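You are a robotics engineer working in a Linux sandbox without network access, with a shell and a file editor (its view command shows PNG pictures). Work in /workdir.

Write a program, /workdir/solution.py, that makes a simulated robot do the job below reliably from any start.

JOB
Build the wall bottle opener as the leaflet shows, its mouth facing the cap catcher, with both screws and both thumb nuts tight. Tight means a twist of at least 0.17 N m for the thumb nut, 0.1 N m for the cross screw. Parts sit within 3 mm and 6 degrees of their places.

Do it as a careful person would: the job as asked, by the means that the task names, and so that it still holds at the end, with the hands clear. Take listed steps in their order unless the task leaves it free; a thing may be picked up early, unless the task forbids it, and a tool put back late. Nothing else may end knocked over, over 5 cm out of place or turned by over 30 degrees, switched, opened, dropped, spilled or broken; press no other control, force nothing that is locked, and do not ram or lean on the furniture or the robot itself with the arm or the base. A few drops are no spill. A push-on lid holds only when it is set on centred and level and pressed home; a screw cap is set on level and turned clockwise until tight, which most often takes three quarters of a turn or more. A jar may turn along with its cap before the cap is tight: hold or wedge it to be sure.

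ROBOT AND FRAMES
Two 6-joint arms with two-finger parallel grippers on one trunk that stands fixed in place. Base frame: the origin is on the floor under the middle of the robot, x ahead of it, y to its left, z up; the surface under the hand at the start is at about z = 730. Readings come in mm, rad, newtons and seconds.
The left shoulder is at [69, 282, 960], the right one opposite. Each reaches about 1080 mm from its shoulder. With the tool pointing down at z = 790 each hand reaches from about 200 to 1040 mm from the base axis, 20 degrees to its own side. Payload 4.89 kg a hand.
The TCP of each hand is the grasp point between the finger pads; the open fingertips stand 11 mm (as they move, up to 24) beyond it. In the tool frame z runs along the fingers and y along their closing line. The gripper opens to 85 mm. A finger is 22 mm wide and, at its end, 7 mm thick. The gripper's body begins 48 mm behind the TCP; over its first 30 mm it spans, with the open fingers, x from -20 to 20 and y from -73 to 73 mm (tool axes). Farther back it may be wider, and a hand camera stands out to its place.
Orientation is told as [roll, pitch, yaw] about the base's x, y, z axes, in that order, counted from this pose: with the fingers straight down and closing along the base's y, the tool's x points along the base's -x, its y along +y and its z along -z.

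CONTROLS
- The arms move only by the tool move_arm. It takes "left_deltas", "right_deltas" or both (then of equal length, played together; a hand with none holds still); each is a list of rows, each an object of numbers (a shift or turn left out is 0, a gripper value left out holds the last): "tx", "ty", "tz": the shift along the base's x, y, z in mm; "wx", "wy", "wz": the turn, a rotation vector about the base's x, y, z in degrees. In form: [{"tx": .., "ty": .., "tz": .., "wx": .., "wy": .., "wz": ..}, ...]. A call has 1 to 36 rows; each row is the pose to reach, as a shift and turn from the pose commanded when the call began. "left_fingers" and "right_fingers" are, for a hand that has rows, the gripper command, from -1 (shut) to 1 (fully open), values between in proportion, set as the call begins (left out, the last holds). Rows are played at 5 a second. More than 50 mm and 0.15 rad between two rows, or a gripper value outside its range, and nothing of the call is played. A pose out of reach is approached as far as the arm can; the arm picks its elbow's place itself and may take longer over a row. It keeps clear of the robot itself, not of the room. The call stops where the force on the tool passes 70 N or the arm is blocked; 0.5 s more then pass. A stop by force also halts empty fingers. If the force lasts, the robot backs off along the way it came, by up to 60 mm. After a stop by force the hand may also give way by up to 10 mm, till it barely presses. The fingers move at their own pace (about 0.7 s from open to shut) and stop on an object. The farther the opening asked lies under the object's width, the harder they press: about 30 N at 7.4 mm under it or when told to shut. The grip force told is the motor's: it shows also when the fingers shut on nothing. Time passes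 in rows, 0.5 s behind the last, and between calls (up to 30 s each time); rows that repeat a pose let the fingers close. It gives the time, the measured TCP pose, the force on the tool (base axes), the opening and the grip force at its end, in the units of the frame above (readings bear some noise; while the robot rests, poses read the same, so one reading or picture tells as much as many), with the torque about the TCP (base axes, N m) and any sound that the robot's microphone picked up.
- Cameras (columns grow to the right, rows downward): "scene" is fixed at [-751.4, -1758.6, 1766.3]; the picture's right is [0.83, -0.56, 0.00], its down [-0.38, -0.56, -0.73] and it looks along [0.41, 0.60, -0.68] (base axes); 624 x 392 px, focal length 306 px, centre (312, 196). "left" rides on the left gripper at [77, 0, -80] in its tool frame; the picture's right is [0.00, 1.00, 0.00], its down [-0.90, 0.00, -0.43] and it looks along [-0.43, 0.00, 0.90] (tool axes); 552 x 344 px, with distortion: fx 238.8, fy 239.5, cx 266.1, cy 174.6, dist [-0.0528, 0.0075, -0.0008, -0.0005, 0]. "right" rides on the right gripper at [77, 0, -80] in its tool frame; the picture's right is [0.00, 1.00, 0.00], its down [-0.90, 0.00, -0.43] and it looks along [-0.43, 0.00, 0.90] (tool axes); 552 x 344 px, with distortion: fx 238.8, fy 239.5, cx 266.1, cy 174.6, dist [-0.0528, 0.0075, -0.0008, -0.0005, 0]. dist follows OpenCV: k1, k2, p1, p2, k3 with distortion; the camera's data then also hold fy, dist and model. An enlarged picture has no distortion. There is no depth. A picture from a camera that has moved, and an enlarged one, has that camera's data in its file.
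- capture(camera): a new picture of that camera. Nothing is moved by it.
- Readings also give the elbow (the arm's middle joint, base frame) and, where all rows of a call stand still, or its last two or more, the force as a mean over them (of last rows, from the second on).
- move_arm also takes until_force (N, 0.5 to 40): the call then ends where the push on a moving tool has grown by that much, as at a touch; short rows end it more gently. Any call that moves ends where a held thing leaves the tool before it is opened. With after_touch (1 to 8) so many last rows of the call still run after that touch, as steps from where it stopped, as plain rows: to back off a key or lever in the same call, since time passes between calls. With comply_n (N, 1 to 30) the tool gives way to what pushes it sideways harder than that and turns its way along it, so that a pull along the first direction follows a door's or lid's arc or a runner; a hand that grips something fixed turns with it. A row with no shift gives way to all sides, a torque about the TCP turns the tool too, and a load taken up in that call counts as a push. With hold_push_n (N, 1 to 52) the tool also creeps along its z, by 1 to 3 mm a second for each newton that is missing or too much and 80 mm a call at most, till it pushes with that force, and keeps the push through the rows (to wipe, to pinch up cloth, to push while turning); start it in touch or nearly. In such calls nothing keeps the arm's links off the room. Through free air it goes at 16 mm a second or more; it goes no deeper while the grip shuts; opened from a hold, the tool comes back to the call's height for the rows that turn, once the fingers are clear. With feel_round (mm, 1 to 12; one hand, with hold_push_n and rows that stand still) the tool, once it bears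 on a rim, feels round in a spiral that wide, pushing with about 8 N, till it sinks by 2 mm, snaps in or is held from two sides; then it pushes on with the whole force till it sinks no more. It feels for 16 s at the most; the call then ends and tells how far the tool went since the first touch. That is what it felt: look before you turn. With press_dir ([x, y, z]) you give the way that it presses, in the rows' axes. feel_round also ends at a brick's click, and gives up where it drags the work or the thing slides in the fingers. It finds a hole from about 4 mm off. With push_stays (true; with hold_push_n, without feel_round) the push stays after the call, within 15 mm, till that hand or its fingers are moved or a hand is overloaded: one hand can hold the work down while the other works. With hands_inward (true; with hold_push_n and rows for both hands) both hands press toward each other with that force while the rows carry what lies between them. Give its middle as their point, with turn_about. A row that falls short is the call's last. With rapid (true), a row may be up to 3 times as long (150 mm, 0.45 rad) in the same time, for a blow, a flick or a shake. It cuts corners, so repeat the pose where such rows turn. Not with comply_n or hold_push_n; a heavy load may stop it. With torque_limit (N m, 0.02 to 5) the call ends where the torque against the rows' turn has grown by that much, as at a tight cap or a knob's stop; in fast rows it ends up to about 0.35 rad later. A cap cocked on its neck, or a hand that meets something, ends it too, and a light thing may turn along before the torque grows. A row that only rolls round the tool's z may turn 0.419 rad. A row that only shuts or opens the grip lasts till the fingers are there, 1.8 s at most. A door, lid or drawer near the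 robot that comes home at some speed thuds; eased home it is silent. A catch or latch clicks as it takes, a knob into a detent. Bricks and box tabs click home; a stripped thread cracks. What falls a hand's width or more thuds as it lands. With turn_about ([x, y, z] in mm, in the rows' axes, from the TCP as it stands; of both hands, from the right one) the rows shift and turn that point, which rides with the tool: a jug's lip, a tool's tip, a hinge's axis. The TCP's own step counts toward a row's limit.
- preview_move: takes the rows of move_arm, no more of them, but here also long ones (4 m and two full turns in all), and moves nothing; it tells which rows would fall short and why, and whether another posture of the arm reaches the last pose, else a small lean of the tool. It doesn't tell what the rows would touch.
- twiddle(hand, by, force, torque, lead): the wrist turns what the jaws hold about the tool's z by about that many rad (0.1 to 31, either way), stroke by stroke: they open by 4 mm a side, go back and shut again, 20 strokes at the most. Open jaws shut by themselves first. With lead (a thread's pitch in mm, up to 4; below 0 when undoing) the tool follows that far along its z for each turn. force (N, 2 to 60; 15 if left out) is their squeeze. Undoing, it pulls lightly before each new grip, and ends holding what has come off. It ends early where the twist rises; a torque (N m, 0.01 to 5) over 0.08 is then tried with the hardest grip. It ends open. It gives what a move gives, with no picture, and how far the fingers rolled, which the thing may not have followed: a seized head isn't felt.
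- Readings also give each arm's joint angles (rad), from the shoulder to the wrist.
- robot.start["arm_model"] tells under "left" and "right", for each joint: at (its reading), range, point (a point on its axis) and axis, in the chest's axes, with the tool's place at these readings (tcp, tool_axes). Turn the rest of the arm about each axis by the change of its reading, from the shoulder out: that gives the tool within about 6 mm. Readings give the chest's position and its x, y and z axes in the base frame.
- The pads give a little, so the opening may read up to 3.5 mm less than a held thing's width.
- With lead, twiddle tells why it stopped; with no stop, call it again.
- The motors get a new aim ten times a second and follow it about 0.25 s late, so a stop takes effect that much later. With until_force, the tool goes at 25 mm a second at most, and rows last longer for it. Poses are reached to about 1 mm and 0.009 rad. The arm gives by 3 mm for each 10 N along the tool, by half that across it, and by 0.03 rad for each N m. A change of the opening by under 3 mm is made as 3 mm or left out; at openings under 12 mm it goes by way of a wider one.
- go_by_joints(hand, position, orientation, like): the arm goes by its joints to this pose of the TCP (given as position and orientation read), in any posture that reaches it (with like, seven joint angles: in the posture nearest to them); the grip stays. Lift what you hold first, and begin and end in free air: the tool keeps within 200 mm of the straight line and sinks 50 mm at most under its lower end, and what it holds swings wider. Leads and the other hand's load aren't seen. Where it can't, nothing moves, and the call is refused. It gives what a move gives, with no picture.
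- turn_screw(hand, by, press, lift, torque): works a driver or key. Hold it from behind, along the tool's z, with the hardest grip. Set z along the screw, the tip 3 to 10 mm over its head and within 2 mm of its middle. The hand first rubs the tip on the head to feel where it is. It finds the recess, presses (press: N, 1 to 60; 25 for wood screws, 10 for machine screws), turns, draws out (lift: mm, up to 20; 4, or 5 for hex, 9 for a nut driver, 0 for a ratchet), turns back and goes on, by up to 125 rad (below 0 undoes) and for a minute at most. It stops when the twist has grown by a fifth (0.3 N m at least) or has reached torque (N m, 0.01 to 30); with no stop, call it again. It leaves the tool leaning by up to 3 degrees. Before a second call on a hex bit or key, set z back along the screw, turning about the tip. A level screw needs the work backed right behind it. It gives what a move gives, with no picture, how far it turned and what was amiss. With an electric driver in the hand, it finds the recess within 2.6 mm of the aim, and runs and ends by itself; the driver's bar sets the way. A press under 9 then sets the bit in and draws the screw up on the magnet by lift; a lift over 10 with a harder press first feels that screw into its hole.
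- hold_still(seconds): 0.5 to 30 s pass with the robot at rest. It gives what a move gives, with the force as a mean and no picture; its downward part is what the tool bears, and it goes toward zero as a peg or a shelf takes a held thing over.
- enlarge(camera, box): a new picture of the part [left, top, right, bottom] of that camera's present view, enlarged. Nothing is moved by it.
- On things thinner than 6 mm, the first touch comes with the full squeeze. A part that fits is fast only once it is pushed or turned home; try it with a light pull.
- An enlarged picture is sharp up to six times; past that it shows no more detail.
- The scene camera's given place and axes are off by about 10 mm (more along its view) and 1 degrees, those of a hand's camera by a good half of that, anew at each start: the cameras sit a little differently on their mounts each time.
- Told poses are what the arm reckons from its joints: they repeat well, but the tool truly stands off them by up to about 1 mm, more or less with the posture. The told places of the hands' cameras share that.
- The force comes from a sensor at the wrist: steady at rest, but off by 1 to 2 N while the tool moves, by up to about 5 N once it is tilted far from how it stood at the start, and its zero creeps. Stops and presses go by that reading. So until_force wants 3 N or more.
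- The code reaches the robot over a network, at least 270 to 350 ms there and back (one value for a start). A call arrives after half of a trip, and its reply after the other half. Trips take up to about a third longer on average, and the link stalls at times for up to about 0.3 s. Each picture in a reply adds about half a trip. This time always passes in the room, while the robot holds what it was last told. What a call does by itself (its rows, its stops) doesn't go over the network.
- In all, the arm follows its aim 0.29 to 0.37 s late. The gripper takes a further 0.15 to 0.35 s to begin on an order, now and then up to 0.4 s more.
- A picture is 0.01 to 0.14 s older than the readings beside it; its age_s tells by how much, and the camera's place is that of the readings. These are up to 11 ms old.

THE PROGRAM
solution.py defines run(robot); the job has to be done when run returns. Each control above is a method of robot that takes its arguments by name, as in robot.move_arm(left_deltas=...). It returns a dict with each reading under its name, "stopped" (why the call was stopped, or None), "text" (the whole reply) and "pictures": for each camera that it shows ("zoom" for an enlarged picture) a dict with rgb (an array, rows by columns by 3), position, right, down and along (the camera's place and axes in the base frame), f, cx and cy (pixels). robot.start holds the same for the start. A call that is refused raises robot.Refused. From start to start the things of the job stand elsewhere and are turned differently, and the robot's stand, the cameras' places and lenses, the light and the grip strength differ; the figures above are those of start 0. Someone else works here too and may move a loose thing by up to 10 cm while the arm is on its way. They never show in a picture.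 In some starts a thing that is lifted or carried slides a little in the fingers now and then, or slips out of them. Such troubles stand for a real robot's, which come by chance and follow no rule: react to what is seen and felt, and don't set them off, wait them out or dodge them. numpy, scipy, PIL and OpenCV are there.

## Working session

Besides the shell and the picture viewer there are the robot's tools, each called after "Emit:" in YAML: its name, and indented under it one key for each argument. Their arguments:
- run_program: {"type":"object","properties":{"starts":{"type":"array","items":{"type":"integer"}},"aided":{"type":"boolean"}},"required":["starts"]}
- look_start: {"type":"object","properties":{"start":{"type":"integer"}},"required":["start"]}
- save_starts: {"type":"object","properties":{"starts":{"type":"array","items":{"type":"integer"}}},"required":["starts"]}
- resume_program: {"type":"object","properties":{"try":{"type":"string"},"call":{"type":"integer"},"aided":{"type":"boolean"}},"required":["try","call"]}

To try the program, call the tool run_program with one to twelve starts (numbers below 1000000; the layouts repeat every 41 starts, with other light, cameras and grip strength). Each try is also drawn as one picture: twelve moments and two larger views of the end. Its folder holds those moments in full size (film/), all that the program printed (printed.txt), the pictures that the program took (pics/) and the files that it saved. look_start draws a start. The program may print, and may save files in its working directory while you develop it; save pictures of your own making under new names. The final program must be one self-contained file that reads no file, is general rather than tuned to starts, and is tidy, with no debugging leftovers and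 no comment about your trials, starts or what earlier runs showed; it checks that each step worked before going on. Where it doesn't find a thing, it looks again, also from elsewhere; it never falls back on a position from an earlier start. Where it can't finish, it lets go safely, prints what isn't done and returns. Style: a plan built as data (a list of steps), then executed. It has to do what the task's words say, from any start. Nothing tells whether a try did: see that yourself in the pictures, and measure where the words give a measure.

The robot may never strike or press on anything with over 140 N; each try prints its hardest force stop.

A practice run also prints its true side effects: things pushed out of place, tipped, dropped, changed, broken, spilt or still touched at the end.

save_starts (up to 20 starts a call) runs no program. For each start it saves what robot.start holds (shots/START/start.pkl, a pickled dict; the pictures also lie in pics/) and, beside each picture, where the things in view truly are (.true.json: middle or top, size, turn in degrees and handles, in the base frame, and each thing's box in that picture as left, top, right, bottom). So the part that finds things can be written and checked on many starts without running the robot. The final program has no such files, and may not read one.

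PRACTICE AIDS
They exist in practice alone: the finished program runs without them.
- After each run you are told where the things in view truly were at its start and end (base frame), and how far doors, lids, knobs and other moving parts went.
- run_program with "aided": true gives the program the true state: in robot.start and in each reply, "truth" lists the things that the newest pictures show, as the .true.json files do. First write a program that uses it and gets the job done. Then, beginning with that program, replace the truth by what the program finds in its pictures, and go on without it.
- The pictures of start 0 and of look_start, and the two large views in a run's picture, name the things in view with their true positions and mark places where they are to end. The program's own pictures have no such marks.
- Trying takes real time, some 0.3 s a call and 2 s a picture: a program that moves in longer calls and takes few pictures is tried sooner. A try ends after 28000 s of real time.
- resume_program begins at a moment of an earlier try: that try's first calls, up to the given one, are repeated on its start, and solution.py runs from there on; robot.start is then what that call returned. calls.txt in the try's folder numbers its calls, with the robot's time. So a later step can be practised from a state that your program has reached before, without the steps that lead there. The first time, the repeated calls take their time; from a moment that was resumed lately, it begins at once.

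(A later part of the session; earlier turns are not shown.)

Emit:
run_program:
  starts: [46,50,55,61,66,67,73,75,84,94,103,110]
  aided: true

```text
start 46: the program ran to its end; ended at 1741 s after 554 calls; force stops 0; side effects: none; picture: runs/024_start46/film.png
truly, at the start (base frame, mm): oak backboard middle [617.0, 71.0, 771.0], turned 79.0 degrees; notched catcher side middle [639.0, -150.0, 766.0], turned -78.0 degrees; notched catcher side middle [649.0, -197.0, 766.0], turned -78.0 degrees; catcher bottom middle [660.0, -244.0, 762.0], turned -78.0 degrees; front slat middle [852.0, -140.0, 736.0], turned -93.0 degrees; front slat middle [807.0, -289.0, 736.0], turned 84.0 degrees; cast opener middle [799.0, 291.0, 746.0], turned -141.0 degrees; thumb nut middle [870.0, -88.0, 737.0], turned 165.0 degrees; thumb nut middle [709.0, 283.0, 737.0], turned -92.0 degrees; cross screw middle [829.0, 175.0, 734.0], turned 76.0 degrees; cross screw middle [846.0, 106.0, 734.0], turned -13.0 degrees; panel rack middle [649.0, -197.0, 743.0], turned -78.0 degrees; cross screwdriver middle [774.0, 388.0, 745.0], turned -5.0 degrees; screw block middle [863.0, 180.0, 741.0], turned -90.0 degrees; opener blank middle [668.0, 558.0, 741.0], turned 0.0 degrees
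truly, at the end (base frame, mm): oak backboard middle [605.0, 72.0, 771.0], turned 84.0 degrees; notched catcher side middle [667.0, 158.0, 772.0], turned -6.0 degrees; notched catcher side middle [564.0, 170.0, 772.0], turned -7.0 degrees; catcher bottom middle [620.0, 202.0, 768.0], turned -96.0 degrees; front slat middle [618.0, 190.0, 800.0], turned -96.0 degrees; front slat middle [613.0, 138.0, 800.0], turned 84.0 degrees; cast opener middle [597.0, -2.0, 763.0], turned 84.0 degrees; thumb nut middle [618.0, 190.0, 813.0], turned 56.0 degrees; thumb nut middle [613.0, 138.0, 813.0], turned 86.0 degrees; cross screw middle [628.0, -6.0, 748.0], turned 134.0 degrees; cross screw middle [566.0, 1.0, 748.0], turned -19.0 degrees; backing square middle [613.0, 640.0, 736.0], turned -90.0 degrees; maple bottle opener middle [573.0, -765.0, 741.0], turned -90.0 degrees; opener blank middle [668.0, 558.0, 741.0], turned 0.0 degrees; heel block middle [698.0, 640.0, 743.0], turned -90.0 degrees; walnut bottle opener middle [573.0, -845.0, 741.0], turned -90.0 degrees
Could not stand the bottom panel in its groove: the bottom panel is not in its place.
The bottle opener is built.

start 50: the program ran to its end; ended at 1871 s after 609 calls; force stops 0; side effects: none; picture: runs/024_start50/film.png
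truly, at the start (base frame, mm): oak backboard middle [614.0, 72.0, 771.0], turned 170.0 degrees; notched catcher side middle [688.0, -117.0, 766.0], turned -66.0 degrees; notched catcher side middle [707.0, -161.0, 766.0], turned -66.0 degrees; catcher bottom middle [727.0, -205.0, 762.0], turned -66.0 degrees; front slat middle [760.0, -280.0, 736.0], turned -90.0 degrees; front slat middle [858.0, -375.0, 736.0], turned -154.0 degrees; cast opener middle [731.0, 236.0, 746.0], turned 39.0 degrees; thumb nut middle [870.0, -365.0, 749.0], turned -71.0 degrees; thumb nut middle [583.0, -140.0, 737.0], turned -28.0 degrees; cross screw middle [606.0, 314.0, 734.0], turned -178.0 degrees; maple bottle opener middle [573.0, -815.0, 741.0], turned -90.0 degrees; walnut bottle opener middle [573.0, -895.0, 741.0], turned -90.0 degrees; cross screwdriver middle [766.0, 351.0, 745.0], turned 3.0 degrees; screw block middle [863.0, 130.0, 741.0], turned -90.0 degrees
truly, at the end (base frame, mm): oak backboard middle [614.0, 70.0, 771.0], turned 171.0 degrees; notched catcher side middle [532.0, 136.0, 772.0], turned -100.0 degrees; notched catcher side middle [515.0, 34.0, 772.0], turned -99.0 degrees; catcher bottom middle [486.0, 91.0, 768.0], turned -9.0 degrees; front slat middle [549.0, 81.0, 800.0], turned -9.0 degrees; front slat middle [498.0, 89.0, 800.0], turned -9.0 degrees; cast opener middle [688.0, 58.0, 763.0], turned 171.0 degrees; thumb nut middle [549.0, 81.0, 813.0], turned 137.0 degrees; thumb nut middle [498.0, 89.0, 813.0], turned 175.0 degrees; cross screw middle [693.0, 88.0, 748.0], turned -126.0 degrees; backing square middle [613.0, 590.0, 736.0], turned -90.0 degrees; maple bottle opener middle [573.0, -815.0, 741.0], turned -90.0 degrees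; opener blank middle [668.0, 508.0, 741.0], turned 0.0 degrees; heel block middle [698.0, 590.0, 743.0], turned -90.0 degrees; jig base middle [678.0, 800.0, 771.0], turned -90.0 degrees; walnut bottle opener middle [573.0, -895.0, 741.0], turned -90.0 degrees
Could not lay the first slat over its stud: the slat is not in its place.
The bottle opener is built.

start 55: the program ran to its end; ended at 2568 s after 1039 calls; force stops 0; side effects: wall board on the floor; wall side0 on the floor; wall side1 on the floor; wall bottom on the floor; wall slat0 on the floor; wall nut0 on the floor; picture: runs/024_start55/film.png
truly, at the start (base frame, mm): oak backboard middle [806.0, -97.0, 771.0], turned -177.0 degrees; notched catcher side middle [774.0, -263.0, 766.0], turned -80.0 degrees; notched catcher side middle [782.0, -310.0, 766.0], turned -80.0 degrees; catcher bottom middle [791.0, -357.0, 762.0], turned -80.0 degrees; front slat middle [941.0, -253.0, 736.0], turned 105.0 degrees; front slat middle [956.0, -476.0, 736.0], turned 47.0 degrees; cast opener middle [696.0, 104.0, 746.0], turned 161.0 degrees; thumb nut middle [914.0, 86.0, 737.0], turned -108.0 degrees; thumb nut middle [1038.0, -183.0, 737.0], turned 161.0 degrees; cross screw middle [977.0, 168.0, 734.0], turned 108.0 degrees; cross screw middle [867.0, 171.0, 734.0], turned -161.0 degrees; panel rack middle [782.0, -310.0, 743.0], turned -80.0 degrees; opener blank middle [818.0, 458.0, 741.0], turned 0.0 degrees; cross screwdriver middle [972.0, 302.0, 745.0], turned 25.0 degrees; backing square middle [763.0, 540.0, 736.0], turned -90.0 degrees; heel block middle [848.0, 540.0, 743.0], turned -90.0 degrees
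truly, at the end (base frame, mm): oak backboard middle [329.0, -581.0, 31.0], turned -18.0 degrees; notched catcher side middle [428.0, -558.0, 58.0], turned -108.0 degrees; notched catcher side middle [396.0, -657.0, 58.0], turned -107.0 degrees; catcher bottom middle [484.0, -500.0, 5.0], turned -6.0 degrees; front slat middle [397.0, -602.0, 24.0], turned -18.0 degrees; front slat middle [464.0, -427.0, 6.0], turned -75.0 degrees; cast opener middle [258.0, -558.0, 15.0], turned -18.0 degrees; thumb nut middle [401.0, -604.0, 11.0], turned 74.0 degrees; thumb nut middle [1038.0, -183.0, 737.0], turned 161.0 degrees; cross screw middle [245.0, -587.0, 29.0], turned -135.0 degrees; cross screw middle [263.0, -528.0, 29.0], turned -71.0 degrees; panel rack middle [712.0, -541.0, 743.0], turned -78.0 degrees
Could not set the second screw in its hole: the fingers missed the screw.
Could not set the second screw in its hole: the fingers missed the screw.
Could not lay the second slat over its stud: the fingers missed the slat.
Could not run the first thumb nut tight: the thumb nut is not tight.
Could not run the first thumb nut tight: the thumb nut is not in its place.
Could not run the first thumb nut tight: the thumb nut slipped out of the fingers.
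Could not run the first thumb nut tight: the thumb nut is not to be found.
Could not run the first thumb nut tight: the thumb nut is not to be found.
Could not run the first thumb nut tight: the thumb nut is not to be found.
Could not run the first thumb nut tight: the thumb nut is not to be found.
Could not run the first thumb nut tight: the thumb nut is not to be found.
Could not run the second thumb nut tight: the thumb nut is not to be found.
Could not run the second thumb nut tight: the thumb nut is not to be found.
Could not run the second thumb nut tight: the thumb nut is not to be found.
Could not run the second thumb nut tight: the thumb nut is not to be found.
Could not run the second thumb nut tight: the thumb nut is not to be found.
Could not run the second thumb nut tight: the thumb nut is not to be found.
Could not run the second thumb nut tight: the thumb nut is not to be found.
Could not run the second thumb nut tight: the thumb nut is not to be found.
Not done: run the first thumb nut tight; run the second thumb nut tight.

start 61: the program ran to its end; ended at 2418 s after 843 calls; force stops 0; side effects: none; picture: runs/024_start61/film.png
truly, at the start (base frame, mm): oak backboard middle [793.0, -63.0, 771.0], turned 84.0 degrees; notched catcher side middle [757.0, -291.0, 766.0], turned -108.0 degrees; notched catcher side middle [743.0, -336.0, 766.0], turned -108.0 degrees; catcher bottom middle [728.0, -382.0, 762.0], turned -108.0 degrees; front slat middle [943.0, -237.0, 736.0], turned -21.0 degrees; front slat middle [896.0, -465.0, 736.0], turned -132.0 degrees; cast opener middle [640.0, 100.0, 746.0], turned -19.0 degrees; thumb nut middle [994.0, 177.0, 737.0], turned -40.0 degrees; thumb nut middle [910.0, 84.0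, 737.0], turned 95.0 degrees; cross screw middle [904.0, 151.0, 734.0], turned 102.0 degrees; cross screw middle [952.0, -223.0, 746.0], turned -124.0 degrees; panel rack middle [743.0, -336.0, 743.0], turned -108.0 degrees; cross screwdriver middle [771.0, 284.0, 745.0], turned 35.0 degrees; opener blank middle [768.0, 458.0, 741.0], turned 0.0 degrees
truly, at the end (base frame, mm): oak backboard middle [785.0, -76.0, 771.0], turned 85.0 degrees; notched catcher side middle [742.0, 20.0, 772.0], turned -5.0 degrees; notched catcher side middle [846.0, 11.0, 772.0], turned -5.0 degrees; catcher bottom middle [798.0, 54.0, 768.0], turned -95.0 degrees; front slat middle [792.0, -10.0, 800.0], turned 85.0 degrees; front slat middle [796.0, 41.0, 800.0], turned -95.0 degrees; cast opener middle [779.0, -151.0, 763.0], turned 85.0 degrees; thumb nut middle [796.0, 42.0, 813.0], turned 159.0 degrees; thumb nut middle [791.0, -10.0, 813.0], turned 114.0 degrees; cross screw middle [747.0, -148.0, 748.0], turned -45.0 degrees; backing square middle [713.0, 540.0, 736.0], turned -90.0 degrees
Could not set the first screw in its hole: the fingers missed the screw.
Could not set the first screw in its hole: the screw slipped out of the fingers.
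Could not set the first screw in its hole: the fingers missed the screw.
Could not set the first screw in its hole: the fingers missed the screw.
Could not set the second screw in its hole: the fingers missed the screw.
Could not set the second screw in its hole: the fingers missed the screw.
Could not run the first thumb nut tight: the thumb nut is not in its place.
The bottle opener is built.

start 66: the program ran to its end; ended at 1479 s after 533 calls; force stops 0; side effects: none; picture: runs/024_start66/film.png
truly, at the start (base frame, mm): oak backboard middle [655.0, 249.0, 771.0], turned -163.0 degrees; notched catcher side middle [722.0, -58.0, 766.0], turned -110.0 degrees; notched catcher side middle [705.0, -103.0, 766.0], turned -110.0 degrees; catcher bottom middle [689.0, -148.0, 762.0], turned -110.0 degrees; front slat middle [808.0, 36.0, 736.0], turned -178.0 degrees; front slat middle [850.0, -218.0, 736.0], turned -45.0 degrees; cast opener middle [662.0, 48.0, 746.0], turned -133.0 degrees; thumb nut middle [819.0, -111.0, 737.0], turned 92.0 degrees; thumb nut middle [872.0, -124.0, 737.0], turned 140.0 degrees; cross screw middle [835.0, 57.0, 734.0], turned 123.0 degrees; cross screw middle [847.0, -3.0, 734.0], turned -51.0 degrees; cross screwdriver middle [718.0, 454.0, 745.0], turned -30.0 degrees; opener blank middle [718.0, 608.0, 741.0], turned 0.0 degrees; panel rack middle [705.0, -103.0, 743.0], turned -110.0 degrees; heel block middle [748.0, 690.0, 743.0], turned -90.0 degrees; backing square middle [663.0, 690.0, 736.0], turned -90.0 degrees
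truly, at the end (base frame, mm): oak backboard middle [659.0, 247.0, 771.0], turned -161.0 degrees; notched catcher side middle [589.0, 168.0, 772.0], turned -71.0 degrees; notched catcher side middle [554.0, 266.0, 772.0], turned -71.0 degrees; catcher bottom middle [536.0, 204.0, 768.0], turned -161.0 degrees; front slat middle [587.0, 225.0, 811.0], turned -154.0 degrees; front slat middle [850.0, -218.0, 736.0], turned -45.0 degrees; cast opener middle [729.0, 272.0, 763.0], turned -161.0 degrees; thumb nut middle [819.0, -111.0, 737.0], turned 92.0 degrees; thumb nut middle [872.0, -124.0, 737.0], turned 140.0 degrees; cross screw middle [719.0, 301.0, 748.0], turned -113.0 degrees; cross screw middle [740.0, 243.0, 748.0], turned 97.0 degrees; maple bottle opener middle [623.0, -715.0, 741.0], turned -90.0 degrees; backing square middle [663.0, 690.0, 736.0], turned -90.0 degrees; walnut bottle opener middle [623.0, -795.0, 741.0], turned -90.0 degrees; opener blank middle [718.0, 608.0, 741.0], turned 0.0 degrees; cross screwdriver middle [719.0, 452.0, 745.0], turned -33.0 degrees
Could not set the second screw in its hole: the fingers missed the screw.
Could not lay the first slat over its stud: the slat is not in its place.
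Could not lay the first slat over its stud: the slat is not where it was seen.
Could not lay the first slat over its stud: the slat is not in its place.
Could not lay the first slat over its stud: there is no way to take the slat.
Could not lay the first slat over its stud: there is no way to take the slat.
Could not lay the first slat over its stud: there is no way to take the slat.
Could not lay the first slat over its stud: there is no way to take the slat.
Could not lay the first slat over its stud: the fingers missed the slat.
Not done: lay the first slat over its stud; lay the second slat over its stud; run the first thumb nut tight; run the second thumb nut tight.

start 67: the program ran to its end; ended at 1853 s after 627 calls; force stops 0; side effects: none; picture: runs/024_start67/film.png
truly, at the start (base frame, mm): oak backboard middle [629.0, 113.0, 771.0], turned 129.0 degrees; notched catcher side middle [782.0, -165.0, 766.0], turned -122.0 degrees; notched catcher side middle [756.0, -205.0, 766.0], turned -122.0 degrees; catcher bottom middle [731.0, -246.0, 762.0], turned -122.0 degrees; front slat middle [858.0, -77.0, 736.0], turned -82.0 degrees; front slat middle [1080.0, -166.0, 736.0], turned 164.0 degrees; cast opener middle [610.0, 323.0, 746.0], turned -89.0 degrees; thumb nut middle [879.0, -102.0, 740.0], turned 35.0 degrees; thumb nut middle [801.0, 307.0, 737.0], turned 167.0 degrees; cross screw middle [836.0, -13.0, 734.0], turned 2.0 degrees; cross screw middle [821.0, 62.0, 734.0], turned -168.0 degrees; cross screwdriver middle [837.0, 466.0, 745.0], turned -4.0 degrees; opener blank middle [718.0, 608.0, 741.0], turned 0.0 degrees; maple bottle opener middle [623.0, -715.0, 741.0], turned -90.0 degrees; screw block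 middle [913.0, 230.0, 741.0], turned -90.0 degrees
truly, at the end (base frame, mm): oak backboard middle [636.0, 106.0, 771.0], turned 132.0 degrees; notched catcher side middle [536.0, 139.0, 772.0], turned -138.0 degrees; notched catcher side middle [614.0, 209.0, 772.0], turned -138.0 degrees; catcher bottom middle [549.0, 203.0, 768.0], turned -48.0 degrees; front slat middle [593.0, 155.0, 800.0], turned -48.0 degrees; front slat middle [558.0, 193.0, 800.0], turned 132.0 degrees; cast opener middle [687.0, 51.0, 763.0], turned 132.0 degrees; thumb nut middle [557.0, 194.0, 813.0], turned 27.0 degrees; thumb nut middle [592.0, 155.0, 813.0], turned -26.0 degrees; cross screw middle [663.0, 30.0, 748.0], turned -11.0 degrees; cross screw middle [709.0, 71.0, 748.0], turned -148.0 degrees; maple bottle opener middle [623.0, -715.0, 741.0], turned -90.0 degrees; backing square middle [663.0, 690.0, 736.0], turned -90.0 degrees; walnut bottle opener middle [623.0, -795.0, 741.0], turned -90.0 degrees; opener blank middle [718.0, 608.0, 741.0], turned 0.0 degrees; heel block middle [748.0, 690.0, 743.0], turned -90.0 degrees
Could not stand the bottom panel in its groove: the bottom panel is not in its place.
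Could not stand the bottom panel in its groove: the right hand fell short by 5 mm (None).
The bottle opener is built.

start 73: the program ran to its end; ended at 2102 s after 697 calls; force stops 0; side effects: none; picture: runs/024_start73/film.png
truly, at the start (base frame, mm): oak backboard middle [597.0, -86.0, 771.0], turned 36.0 degrees; notched catcher side middle [607.0, -295.0, 766.0], turned -60.0 degrees; notched catcher side middle [631.0, -336.0, 766.0], turned -60.0 degrees; catcher bottom middle [656.0, -378.0, 762.0], turned -60.0 degrees; front slat middle [864.0, -389.0, 736.0], turned 160.0 degrees; front slat middle [844.0, -192.0, 736.0], turned 88.0 degrees; cast opener middle [534.0, 146.0, 746.0], turned 41.0 degrees; thumb nut middle [854.0, -165.0, 740.0], turned 88.0 degrees; thumb nut middle [843.0, -234.0, 737.0], turned -111.0 degrees; cross screw middle [832.0, -1.0, 734.0], turned -141.0 degrees; cross screw middle [760.0, 126.0, 734.0], turned -173.0 degrees; panel rack middle [631.0, -336.0, 743.0], turned -60.0 degrees; cross screwdriver middle [645.0, 299.0, 745.0], turned -36.0 degrees; screw block middle [863.0, 80.0, 741.0], turned -90.0 degrees; nut board middle [863.0, -80.0, 743.0], turned -90.0 degrees
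truly, at the end (base frame, mm): oak backboard middle [593.0, -85.0, 771.0], turned 38.0 degrees; notched catcher side middle [698.0, -70.0, 772.0], turned -52.0 degrees; notched catcher side middle [634.0, 13.0, 772.0], turned -52.0 degrees; catcher bottom middle [696.0, -5.0, 768.0], turned -142.0 degrees; front slat middle [686.0, -12.0, 800.0], turned 38.0 degrees; front slat middle [645.0, -45.0, 800.0], turned 38.0 degrees; cast opener middle [534.0, -132.0, 763.0], turned 38.0 degrees; thumb nut middle [686.0, -13.0, 813.0], turned -92.0 degrees; thumb nut middle [645.0, -45.0, 813.0], turned 99.0 degrees; cross screw middle [515.0, -107.0, 748.0], turned -63.0 degrees; cross screw middle [554.0, -156.0, 748.0], turned 84.0 degrees; backing square middle [613.0, 540.0, 736.0], turned -90.0 degrees; heel block middle [698.0, 540.0, 743.0], turned -90.0 degrees; opener blank middle [668.0, 458.0, 741.0], turned 0.0 degrees; jig base middle [678.0, 750.0, 771.0], turned -90.0 degrees; maple bottle opener middle [573.0, -865.0, 741.0], turned -90.0 degrees
Could not stand the second side panel in its groove: the side panel would not go in.
Could not lay the first slat over its stud: the slat is not in its place.
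Could not lay the second slat over its stud: the slat slipped out of the fingers.
The bottle opener is built.

start 75: the program ran to its end; ended at 2723 s after 962 calls; force stops 0; side effects: none; picture: runs/024_start75/film.png
truly, at the start (base frame, mm): oak backboard middle [721.0, 90.0, 771.0], turned -91.0 degrees; notched catcher side middle [687.0, -162.0, 766.0], turned -94.0 degrees; notched catcher side middle [684.0, -210.0, 766.0], turned -94.0 degrees; catcher bottom middle [680.0, -257.0, 762.0], turned -94.0 degrees; front slat middle [867.0, -131.0, 736.0], turned -36.0 degrees; front slat middle [812.0, -297.0, 736.0], turned -177.0 degrees; cast opener middle [600.0, 354.0, 746.0], turned -79.0 degrees; thumb nut middle [785.0, -174.0, 737.0], turned 50.0 degrees; thumb nut middle [794.0, -95.0, 737.0], turned 20.0 degrees; cross screw middle [729.0, 276.0, 734.0], turned 155.0 degrees; cross screw middle [618.0, 147.0, 734.0], turned -135.0 degrees; panel rack middle [684.0, -210.0, 743.0], turned -94.0 degrees
truly, at the end (base frame, mm): oak backboard middle [721.0, 85.0, 771.0], turned -93.0 degrees; notched catcher side middle [769.0, -9.0, 772.0], turned -3.0 degrees; notched catcher side middle [665.0, -4.0, 772.0], turned -3.0 degrees; catcher bottom middle [715.0, -45.0, 768.0], turned -93.0 degrees; front slat middle [715.0, -32.0, 800.0], turned -93.0 degrees; front slat middle [718.0, 19.0, 800.0], turned -93.0 degrees; cast opener middle [725.0, 160.0, 763.0], turned -93.0 degrees; thumb nut middle [718.0, 19.0, 813.0], turned -42.0 degrees; thumb nut middle [715.0, -33.0, 813.0], turned -104.0 degrees; cross screw middle [756.0, 159.0, 748.0], turned -177.0 degrees; cross screw middle [694.0, 162.0,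 748.0], turned 81.0 degrees; maple bottle opener middle [573.0, -715.0, 741.0], turned -90.0 degrees; backing square middle [613.0, 690.0, 736.0], turned -90.0 degrees; walnut bottle opener middle [573.0, -795.0, 741.0], turned -90.0 degrees; opener blank middle [668.0, 608.0, 741.0], turned 0.0 degrees; heel block middle [698.0, 690.0, 743.0], turned -90.0 degrees
Could not lay the second slat over its stud: the backboard is not to be found.
Could not lay the second slat over its stud: the backboard is not to be found.
Could not lay the second slat over its stud: the backboard is not to be found.
Could not lay the second slat over its stud: the backboard is not to be found.
Could not lay the second slat over its stud: the backboard is not to be found.
Could not lay the second slat over its stud: the backboard is not to be found.
Could not lay the second slat over its stud: the slat would not go in.
The bottle opener is built.

start 84: the program ran to its end; ended at 1917 s after 753 calls; force stops 0; side effects: none; picture: runs/024_start84/film.png
truly, at the start (base frame, mm): oak backboard middle [742.0, -43.0, 771.0], turned -178.0 degrees; notched catcher side middle [729.0, -209.0, 766.0], turned -90.0 degrees; notched catcher side middle [729.0, -257.0, 766.0], turned -90.0 degrees; catcher bottom middle [728.0, -305.0, 762.0], turned -90.0 degrees; front slat middle [881.0, -220.0, 736.0], turned -98.0 degrees; front slat middle [954.0, -465.0, 736.0], turned -174.0 degrees; cast opener middle [624.0, 103.0, 746.0], turned -103.0 degrees; thumb nut middle [973.0, 172.0, 737.0], turned -21.0 degrees; thumb nut middle [986.0, -33.0, 740.0], turned -155.0 degrees; cross screw middle [814.0, -152.0, 734.0], turned 111.0 degrees; cross screw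 middle [732.0, -159.0, 734.0], turned 103.0 degrees; panel rack middle [729.0, -257.0, 743.0], turned -90.0 degrees; cross screwdriver middle [813.0, 165.0, 745.0], turned 34.0 degrees
truly, at the end (base frame, mm): oak backboard middle [743.0, -44.0, 771.0], turned -178.0 degrees; notched catcher side middle [729.0, -209.0, 766.0], turned -90.0 degrees; notched catcher side middle [729.0, -257.0, 766.0], turned -90.0 degrees; catcher bottom middle [728.0, -305.0, 762.0], turned -90.0 degrees; front slat middle [881.0, -220.0, 736.0], turned -98.0 degrees; front slat middle [954.0, -465.0, 736.0], turned -174.0 degrees; cast opener middle [818.0, -41.0, 763.0], turned -178.0 degrees; thumb nut middle [973.0, 172.0, 737.0], turned -21.0 degrees; thumb nut middle [986.0, -33.0, 740.0], turned -155.0 degrees; cross screw middle [491.0, 122.0, 737.0], turned -43.0 degrees; cross screw middle [817.0, -10.0, 754.0], turned 109.0 degrees; backing square middle [713.0, 540.0, 736.0], turned -90.0 degrees
Could not seat the opener in its pocket: the opener slipped out of the fingers.
Could not seat the opener in its pocket: the opener slipped out of the fingers.
Could not set the second screw in its hole: the screw slipped out of the fingers.
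Could not set the second screw in its hole: the screw would not come into a good grip.
Could not set the second screw in its hole: the screw would not come into a good grip.
Could not set the second screw in its hole: the screw would not come into a good grip.
Could not set the second screw in its hole: the screw would not come into a good grip.
Could not set the second screw in its hole: the screw would not come into a good grip.
Could not set the second screw in its hole: the screw would not come into a good grip.
Could not set the second screw in its hole: the screw would not come into a good grip.
Not done: set the second screw in its hole; drive the first screw tight; drive the second screw tight; stand the first side panel in its groove; stand the second side panel in its groove; stand the bottom panel in its groove; lay the first slat over its stud; lay the second slat over its stud; run the first thumb nut tight; run the second thumb nut tight.

start 94: the program ran to its end; ended at 1962 s after 719 calls; force stops 8, the hardest at 102 N; side effects: wall slat1 is still touched; wall nut1 is still touched; picture: runs/024_start94/film.png
truly, at the start (base frame, mm): oak backboard middle [612.0, 10.0, 771.0], turned -6.0 degrees; notched catcher side middle [703.0, -216.0, 766.0], turned -93.0 degrees; notched catcher side middle [700.0, -264.0, 766.0], turned -93.0 degrees; catcher bottom middle [697.0, -312.0, 762.0], turned -93.0 degrees; front slat middle [838.0, -210.0, 736.0], turned 134.0 degrees; front slat middle [589.0, -157.0, 736.0], turned 175.0 degrees; cast opener middle [708.0, 153.0, 746.0], turned -83.0 degrees; thumb nut middle [860.0, -341.0, 737.0], turned -47.0 degrees; thumb nut middle [830.0, -233.0, 749.0], turned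 -128.0 degrees; cross screw middle [756.0, -149.0, 734.0], turned -14.0 degrees; cross screw middle [573.0, 196.0, 734.0], turned -73.0 degrees; panel rack middle [700.0, -264.0, 743.0], turned -93.0 degrees; cross screwdriver middle [827.0, 273.0, 745.0], turned 3.0 degrees; screw block middle [863.0, 130.0, 741.0], turned -90.0 degrees; opener blank middle [668.0, 508.0, 741.0], turned 0.0 degrees
truly, at the end (base frame, mm): oak backboard middle [549.0, 211.0, 771.0], turned -26.0 degrees; notched catcher side middle [654.0, 218.0, 772.0], turned -116.0 degrees; notched catcher side middle [609.0, 125.0, 772.0], turned -116.0 degrees; catcher bottom middle [666.0, 155.0, 768.0], turned -26.0 degrees; front slat middle [655.0, 160.0, 800.0], turned 154.0 degrees; front slat middle [608.0, 182.0, 800.0], turned 154.0 degrees; cast opener middle [481.0, 244.0, 763.0], turned -26.0 degrees; thumb nut middle [763.0, -6.0, 737.0], turned -172.0 degrees; thumb nut middle [608.0, 182.0, 813.0], turned 59.0 degrees; cross screw middle [495.0, 272.0, 748.0], turned 24.0 degrees; cross screw middle [468.0, 216.0, 748.0], turned 36.0 degrees; cross screwdriver middle [830.0, 272.0, 745.0], turned 5.0 degrees; screw block middle [863.0, 130.0, 741.0], turned -90.0 degrees; nut board middle [863.0, -30.0, 743.0], turned -90.0 degrees; opener blank middle [668.0, 508.0, 741.0], turned 0.0 degrees; maple bottle opener middle [573.0, -815.0, 741.0], turned -90.0 degrees
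Could not set the second screw in its hole: the screw is not where it was seen.
Could not lay the first slat over its stud: the slat is not in its place.
Could not lay the first slat over its stud: the right hand fell short by 5 mm (None).
Could not lay the first slat over its stud: the slat slipped out of the fingers.
Could not run the second thumb nut tight: the thumb nut slipped out of the fingers.
Could not run the second thumb nut tight: the thumb nut is not in its place.
Could not run the second thumb nut tight: the thumb nut slipped out of the fingers.
Could not run the second thumb nut tight: the backboard is not to be found.
Could not run the second thumb nut tight: the left hand fell short by 48 mm (stopped in row 18 (left hand): the force on the tool passed its limit at 70 N (the readings are from after the stop); the commanded pose is now the measured one).
Could not run the second thumb nut tight: the left hand fell short by 48 mm (stopped in row 5 (left hand): the force on the tool passed its limit at 97 N (the readings are from after the stop); the commanded pose is now the measured one).
Could not run the second thumb nut tight: the left hand fell short by 48 mm (stopped in row 5 (left hand): the force on the tool passed its limit at 98 N (the readings are from after the stop); the commanded pose is now the measured one).
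Could not run the second thumb nut tight: the left hand fell short by 49 mm (stopped in row 5 (left hand): the force on the tool passed its limit at 99 N (the readings are from after the stop); the commanded pose is now the measured one).
Not done: run the second thumb nut tight.

start 103: the program ran to its end; ended at 1197 s after 618 calls; force stops 0; side effects: none; picture: runs/024_start103/film.png
truly, at the start (base frame, mm): oak backboard middle [789.0, -29.0, 771.0], turned -97.0 degrees; notched catcher side middle [618.0, -224.0, 766.0], turned -85.0 degrees; notched catcher side middle [623.0, -272.0, 766.0], turned -85.0 degrees; catcher bottom middle [627.0, -320.0, 762.0], turned -85.0 degrees; front slat middle [585.0, -11.0, 736.0], turned 13.0 degrees; front slat middle [853.0, -385.0, 736.0], turned -164.0 degrees; cast opener middle [726.0, 209.0, 746.0], turned -17.0 degrees; thumb nut middle [951.0, -131.0, 737.0], turned 110.0 degrees; thumb nut middle [924.0, -198.0, 737.0], turned 64.0 degrees; cross screw middle [848.0, 150.0, 734.0], turned -138.0 degrees; cross screw middle [840.0, 215.0, 734.0], turned 31.0 degrees; panel rack middle [623.0, -272.0, 743.0], turned -85.0 degrees; cross screwdriver middle [692.0, 343.0, 745.0], turned -22.0 degrees
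truly, at the end (base frame, mm): oak backboard middle [788.0, -30.0, 771.0], turned -97.0 degrees; notched catcher side middle [618.0, -224.0, 766.0], turned -85.0 degrees; notched catcher side middle [623.0, -272.0, 766.0], turned -85.0 degrees; catcher bottom middle [627.0, -320.0, 762.0], turned -85.0 degrees; front slat middle [585.0, -11.0, 736.0], turned 13.0 degrees; front slat middle [853.0, -385.0, 736.0], turned -164.0 degrees; cast opener middle [797.0, 45.0, 763.0], turned -97.0 degrees; thumb nut middle [924.0, -198.0, 737.0], turned 64.0 degrees; cross screw middle [848.0, 150.0, 734.0], turned -138.0 degrees; cross screw middle [491.0, -86.0, 734.0], turned 151.0 degrees; backing square middle [663.0, 590.0, 736.0], turned -90.0 degrees; maple bottle opener middle [623.0, -815.0, 741.0], turned -90.0 degrees; opener blank middle [718.0, 508.0, 741.0], turned 0.0 degrees; heel block middle [748.0, 590.0, 743.0], turned -90.0 degrees
Could not look over the table: the board is not where it was seen.
Could not look over the table: the board is not where it was seen.
Could not look over the table: the board is not where it was seen.
Could not set the first screw in its hole: the screw slipped out of the fingers.
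Could not set the first screw in its hole: the fingers missed the screw.
Could not set the first screw in its hole: the fingers missed the screw.
Could not set the first screw in its hole: the fingers missed the screw.
Could not set the first screw in its hole: the fingers missed the screw.
Could not set the first screw in its hole: the screw is not where it was seen.
Could not set the first screw in its hole: the screw is not where it was seen.
Could not set the first screw in its hole: the fingers missed the screw.
Not done: set the first screw in its hole; set the second screw in its hole; drive the first screw tight; drive the second screw tight; stand the first side panel in its groove; stand the second side panel in its groove; stand the bottom panel in its groove; lay the first slat over its stud; lay the second slat over its stud; run the first thumb nut tight; run the second thumb nut tight.

start 110: the program ran to its end; ended at 2313 s after 778 calls; force stops 0; side effects: none; picture: runs/024_start110/film.png
truly, at the start (base frame, mm): oak backboard middle [690.0, 202.0, 771.0], turned -1.0 degrees; notched catcher side middle [608.0, -85.0, 766.0], turned -64.0 degrees; notched catcher side middle [629.0, -128.0, 766.0], turned -64.0 degrees; catcher bottom middle [650.0, -171.0, 762.0], turned -64.0 degrees; front slat middle [755.0, -313.0, 736.0], turned 9.0 degrees; front slat middle [896.0, -91.0, 736.0], turned -12.0 degrees; cast opener middle [750.0, 345.0, 746.0], turned -59.0 degrees; thumb nut middle [861.0, 312.0, 737.0], turned 51.0 degrees; thumb nut middle [827.0, 18.0, 737.0], turned 138.0 degrees; cross screw middle [910.0, -57.0, 746.0], turned 95.0 degrees; cross screw middle [903.0, 352.0, 734.0], turned 124.0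 degrees; panel rack middle [629.0, -128.0, 743.0], turned -64.0 degrees; cross screwdriver middle [763.0, 438.0, 745.0], turned -2.0 degrees; opener blank middle [718.0, 608.0, 741.0], turned 0.0 degrees
truly, at the end (base frame, mm): oak backboard middle [700.0, 202.0, 771.0], turned -1.0 degrees; notched catcher side middle [792.0, 149.0, 772.0], turned -91.0 degrees; notched catcher side middle [793.0, 253.0, 772.0], turned -91.0 degrees; catcher bottom middle [830.0, 201.0, 768.0], turned 179.0 degrees; front slat middle [766.0, 202.0, 800.0], turned -1.0 degrees; front slat middle [818.0, 201.0, 800.0], turned 179.0 degrees; cast opener middle [625.0, 204.0, 763.0], turned -1.0 degrees; thumb nut middle [818.0, 201.0, 813.0], turned -108.0 degrees; thumb nut middle [766.0, 202.0, 813.0], turned -17.0 degrees; cross screw middle [625.0, 234.0, 748.0], turned -83.0 degrees; cross screw middle [625.0, 172.0, 748.0], turned 78.0 degrees; maple bottle opener middle [623.0, -715.0, 741.0], turned -90.0 degrees; backing square middle [663.0, 690.0, 736.0], turned -90.0 degrees; walnut bottle opener middle [623.0, -795.0, 741.0], turned -90.0 degrees; opener blank middle [718.0, 608.0, 741.0], turned 0.0 degrees; heel block middle [748.0, 690.0, 743.0], turned -90.0 degrees
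Could not stand the bottom panel in its groove: row 1 steps farther than a row can; nothing moved.
Could not stand the bottom panel in its groove: the bottom panel slipped out of the fingers.
Could not stand the bottom panel in its groove: the bottom panel is not in its place.
Could not stand the bottom panel in its groove: the fingers met something above the bottom panel.
Could not stand the bottom panel in its groove: row 3 steps farther than a row can; nothing moved.
Could not stand the bottom panel in its groove: the bottom panel is not where it was seen.
Could not stand the bottom panel in its groove: the fingers met something above the bottom panel.
Could not lay the first slat over its stud: the slat would not go in.
Could not lay the first slat over its stud: the fingers missed the slat.
Could not lay the second slat over its stud: the slat slipped out of the fingers.
The bottle opener is built.
```

```bash
cd /workdir
cp -r src old/src_ctx7a; cat dev/lg.sh; grep -E "STEP|SETBACK|SHORT|BUG" runs/024_start55/log.txt | cut -c1-220 | head -50
```

```text
#!/bin/bash
# lg.sh RUN from to [width] : log lines between two times
awk -v a=$2 -v b=$3 '{t=substr($1,2)+0} t>=a && t<=b' /workdir/runs/$1/log.txt | grep -v "  survey" | sed -E 's/ scores \[.*//; s/\[ +/[/g; s/ +/ /g; s/ \]/]/g' | cut -c1-${4:-170}
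[0s v0] STEP look over the table cpu 0
[108s v22] STEP seat the opener in its pocket cpu 19
[173s v33] STEP set the first screw in its hole cpu 24
[306s v49] STEP set the second screw in its hole cpu 31
[380s v56] SETBACK Setback('the fingers missed the screw') grasp:1578 < take:1565 < fetch:1676 < pick:1982 < set_screw:2038
[380s v56] STEP set the second screw in its hole cpu 37
[420s v59] SETBACK Setback('the fingers missed the screw') grasp:1578 < take:1565 < fetch:1676 < pick:1982 < set_screw:2038
[420s v59] STEP set the second screw in its hole cpu 40
[484s v69] STEP drive the first screw tight cpu 45
[874s v99] STEP drive the second screw tight cpu 69
[1076s v111] STEP put the screwdriver back cpu 75
[1132s v115] STEP stand the first side panel in its groove cpu 78
[1193s v126] STEP stand the second side panel in its groove cpu 82
[1285s v142] STEP stand the bottom panel in its groove cpu 87
[1356s v156] STEP lay the first slat over its stud cpu 92
[1410s v166] STEP lay the second slat over its stud cpu 96
[1435s v169] SETBACK Setback('the fingers missed the slat') grasp:1578 < take:1565 < fetch:1676 < pick:1982 < lay_slat:2031
[1435s v169] STEP lay the second slat over its stud cpu 98
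[1491s v179] STEP run the first thumb nut tight cpu 101
[1746s v193] SETBACK Setback('the thumb nut is not tight') fit_nut:2189
[1746s v193] STEP run the first thumb nut tight cpu 111
[1784s v198] SETBACK Setback('the thumb nut is not in its place') confirm:2003 < fit_nut:2187
[1784s v198] STEP run the first thumb nut tight cpu 115
[1819s v203] SETBACK Setback('the thumb nut slipped out of the fingers') lose:208 < play:201 < follow:215 < cross:1315 < park:1288 < travel:1280 < look_at:1406 < recognise:1455 < inspect:1445 < sight:1876 < aim_at:1885 <
[1819s v203] STEP run the first thumb nut tight cpu 119
[1873s v217] SETBACK Setback('the thumb nut is not to be found') inspect:1449 < fetch:1663 < pick:1982 < fit_nut:2174
[1873s v217] STEP run the first thumb nut tight cpu 122
[1929s v231] SETBACK Setback('the thumb nut is not to be found') inspect:1449 < fetch:1663 < pick:1982 < fit_nut:2174
[1929s v231] STEP run the first thumb nut tight cpu 126
[1987s v245] SETBACK Setback('the thumb nut is not to be found') inspect:1449 < fetch:1663 < pick:1982 < fit_nut:2174
[1987s v245] STEP run the first thumb nut tight cpu 130
[2043s v259] SETBACK Setback('the thumb nut is not to be found') inspect:1449 < fetch:1663 < pick:1982 < fit_nut:2174
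[2043s v259] STEP run the first thumb nut tight cpu 134
[2101s v273] SETBACK Setback('the thumb nut is not to be found') inspect:1449 < fetch:1663 < pick:1982 < fit_nut:2174
[2101s v273] STEP run the second thumb nut tight cpu 138
[2159s v287] SETBACK Setback('the thumb nut is not to be found') inspect:1449 < fetch:1663 < pick:1982 < fit_nut:2174
[2159s v287] STEP run the second thumb nut tight cpu 142
[2216s v301] SETBACK Setback('the thumb nut is not to be found') inspect:1449 < fetch:1663 < pick:1982 < fit_nut:2174
[2216s v301] STEP run the second thumb nut tight cpu 146
[2274s v315] SETBACK Setback('the thumb nut is not to be found') inspect:1449 < fetch:1663 < pick:1982 < fit_nut:2174
[2274s v315] STEP run the second thumb nut tight cpu 150
[2331s v329] SETBACK Setback('the thumb nut is not to be found') inspect:1449 < fetch:1663 < pick:1982 < fit_nut:2174
[2331s v329] STEP run the second thumb nut tight cpu 153
[2390s v343] SETBACK Setback('the thumb nut is not to be found') inspect:1449 < fetch:1663 < pick:1982 < fit_nut:2174
[2390s v343] STEP run the second thumb nut tight cpu 157
[2446s v357] SETBACK Setback('the thumb nut is not to be found') inspect:1449 < fetch:1663 < pick:1982 < fit_nut:2174
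[2446s v357] STEP run the second thumb nut tight cpu 161
[2506s v371] SETBACK Setback('the thumb nut is not to be found') inspect:1449 < fetch:1663 < pick:1982 < fit_nut:2174
[2506s v371] STEP run the second thumb nut tight cpu 165
[2563s v385] SETBACK Setback('the thumb nut is not to be found') inspect:1449 < fetch:1663 < pick:1982 < fit_nut:2174
```

```bash
cd /workdir && dev/lg.sh 024_start55 1491 1880 260
```

```text
[1491s v179] board backboard support 0.9 425 moved [-0.14 -0.04 -0.13] err [0.5 0.9 0.2] yaw 0 tilt 0/0
[1491s v179] confirm slat support 0.98 317 off [0.26 0.24 1.11] [0.29 -0.78 -0.04] err [0.9 0.1 1.4] yaw 0 tilt 1/0
[1491s v179] STEP run the first thumb nut tight cpu 101
[1508s v181] recognised thumb nut left support 0.7 fill 0.68 at [915. 85. 738.] err [0.6 -0.5 0.5] yaw -71 tilt 0/0
[1508s v181] leg thumb nut left grip 3 stop at [700. 100. 730.] lean 15
[1513s v182] last look thumb nut support 0.78 221 moved [-0.46 0.15 -0.01] err [0.1 -0.4 0.5] yaw -72 tilt 0/0
[1522s v182] grasp thumb nut left opening 24.7 of 25 force [-1.1 0.9 2.84]
[1524s v183] load thumb nut support 0.75 157 slid [-0.28 0.03 0.] [-0.34 0.3 0.09] err [0.6 -0.2 0.6] yaw -72 tilt 0/1
[1546s v185] recognised thumb nut left support 0.88 fill 0.62 at [700. 100. 738.] err [0.1 -0.5 0.5] yaw -77 tilt 0/0
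[1546s v185] leg thumb nut right grip 1 last lean 0
[1559s v186] last look thumb nut support 0.76 219 moved [1.1 0.7 0.09] err [1.2 0.2 0.6] yaw -72 tilt 0/0
[1567s v186] grasp thumb nut right opening 24.4 of 25 force [1.15 0.19 -0.63]
[1569s v187] load thumb nut support 0.81 162 slid [0.27 -0.25 0.03] [-0.06 -0.42 0.] err [1. -0.2 -0.] yaw -72 tilt 1/0
[1573s v188] board backboard support 0.94 144 moved [0.41 -0.37 -0.04] err [0.9 0.5 0.2] yaw 0 tilt 0/0
[1573s v189] load thumb nut support 0.8 158 slid [-0.02 -0.01 0.] [-0.04 0.12 -0.] err [1.5 -0.2 -0.3] yaw -58 tilt 0/1
[1576s v190] board backboard support 0.96 140 moved [0.98 -0.07 0.11] err [1.9 0.5 0.3] yaw 0 tilt 0/0
[1576s v191] load thumb nut support 0.81 158 slid [0. 0. -0.01] [-0.03 -0. -0.] err [1.7 -0.3 0.2] yaw -58 tilt 0/0
[1580s v191] nut at [0.23 0.17 4.27] held [-0.2 -0.24 28.85] 0.54
[1646s v191] twiddle 37.7 None | fingers rolled: 18.326 strokes: 7
[1710s v191] twiddle 37.7 None | fingers rolled: 15.708 strokes: 6
[1732s v191] twiddle 37.7 'the twist at the wrist rose to the torque asked for' | fingers rolled: 0.157 strokes: 2
[1746s v193] board backboard support 0.51 122 moved [-2.46 0.79 0.42] err [-0.6 1.3 0.7] yaw 1 tilt 0/0
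[1746s v193] confirm thumb nut support 0.63 432 off [-1.38 0.51 6.53] [2.44 0.81 0.] err [-3.5 1.6 8.5] yaw -64 tilt 3/0
[1746s v193] SETBACK Setback('the thumb nut is not tight') fit_nut:2189
[1746s v193] STEP run the first thumb nut tight cpu 111
[1758s v195] board backboard support 0.24 116 moved [1.9 2.8 1.5] err [1.3 4.1 2.2] yaw 3 tilt 0/0
[1758s v195] confirm thumb nut support 0.64 428 off [2.73 -0.75 0.09] [-0.63 -2.05 0.] err [0.6 0.3 2.1] yaw -64 tilt 2/0
[1762s v196] board backboard support 0.58 170 moved [-2.72 2.98 1.36] err [-3.3 4.2 2.1] yaw 0 tilt 0/0
[1770s v196] twiddle 0.0 'the jaws are shut, and hold nothing' | fingers rolled: 0.0 strokes: 0
[1784s v198] board backboard support 0.17 204 moved [-0.62 -15.5 10.13] err [-3.9 -11.3 12.2] yaw -1 tilt 0/0
[1784s v198] confirm thumb nut support 0.54 428 off [7.92 -4.65 -0.24] [-4.51 -0.38 -0.] err [-0.3 -0. 4.4] yaw -64 tilt 5/0
[1784s v198] SETBACK Setback('the thumb nut is not in its place') confirm:2003 < fit_nut:2187
[1784s v198] STEP run the first thumb nut tight cpu 115
[1796s v200] recognised thumb nut right support 0.85 fill 0.76 at [732. -125. 816.] err [0.7 0.2 3.2] yaw -58 tilt 0/0
[1796s v200] leg thumb nut right grip 0 last lean 0
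[1800s v201] last look thumb nut support 0.7 220 moved [-1.2 0.08 -0.05] err [-0.5 0.3 3.2] yaw -61 tilt 0/0
[1808s v201] grasp thumb nut right opening 23.9 of 25 force [1.19 -0.53 -0.49]
[1809s v202] load thumb nut support 0.74 152 slid [-0.92 -0.2 2.72] [-0.52 5.87 0.03] err [1.2 -0.6 0.6] yaw -60 tilt 6/7
[1812s v203] board backboard support 0.36 146 moved [1.4 -6.09 10.17] err [17.1 -3.9 -8.8] yaw 3 tilt 0/8
[1817s v203] CALL right {} stopped in row 15 (right hand): the held thing left the tool; the commanded pose is now the measured one ['heard: thud, thud, thud'] at [448. -526.8 980.79]
[1819s v203] CALL right {'right_fingers': -0.17647058823529416} None ['heard: thud, thud, thud, thud'] at [448. -526.9 980.89]
[1819s v203] SETBACK Setback('the thumb nut slipped out of the fingers') lose:208 < play:201 < follow:215 < cross:1315 < park:1288 < travel:1280 < look_at:1406 < recognise:1455 < inspect:1445 < sight:1876 < aim_at:1885 < offer_nut:2150 < fit_nut:2176
[1819s v203] STEP run the first thumb nut tight cpu 119
[1873s v217] SETBACK Setback('the thumb nut is not to be found') inspect:1449 < fetch:1663 < pick:1982 < fit_nut:2174
[1873s v217] STEP run the first thumb nut tight cpu 122
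```

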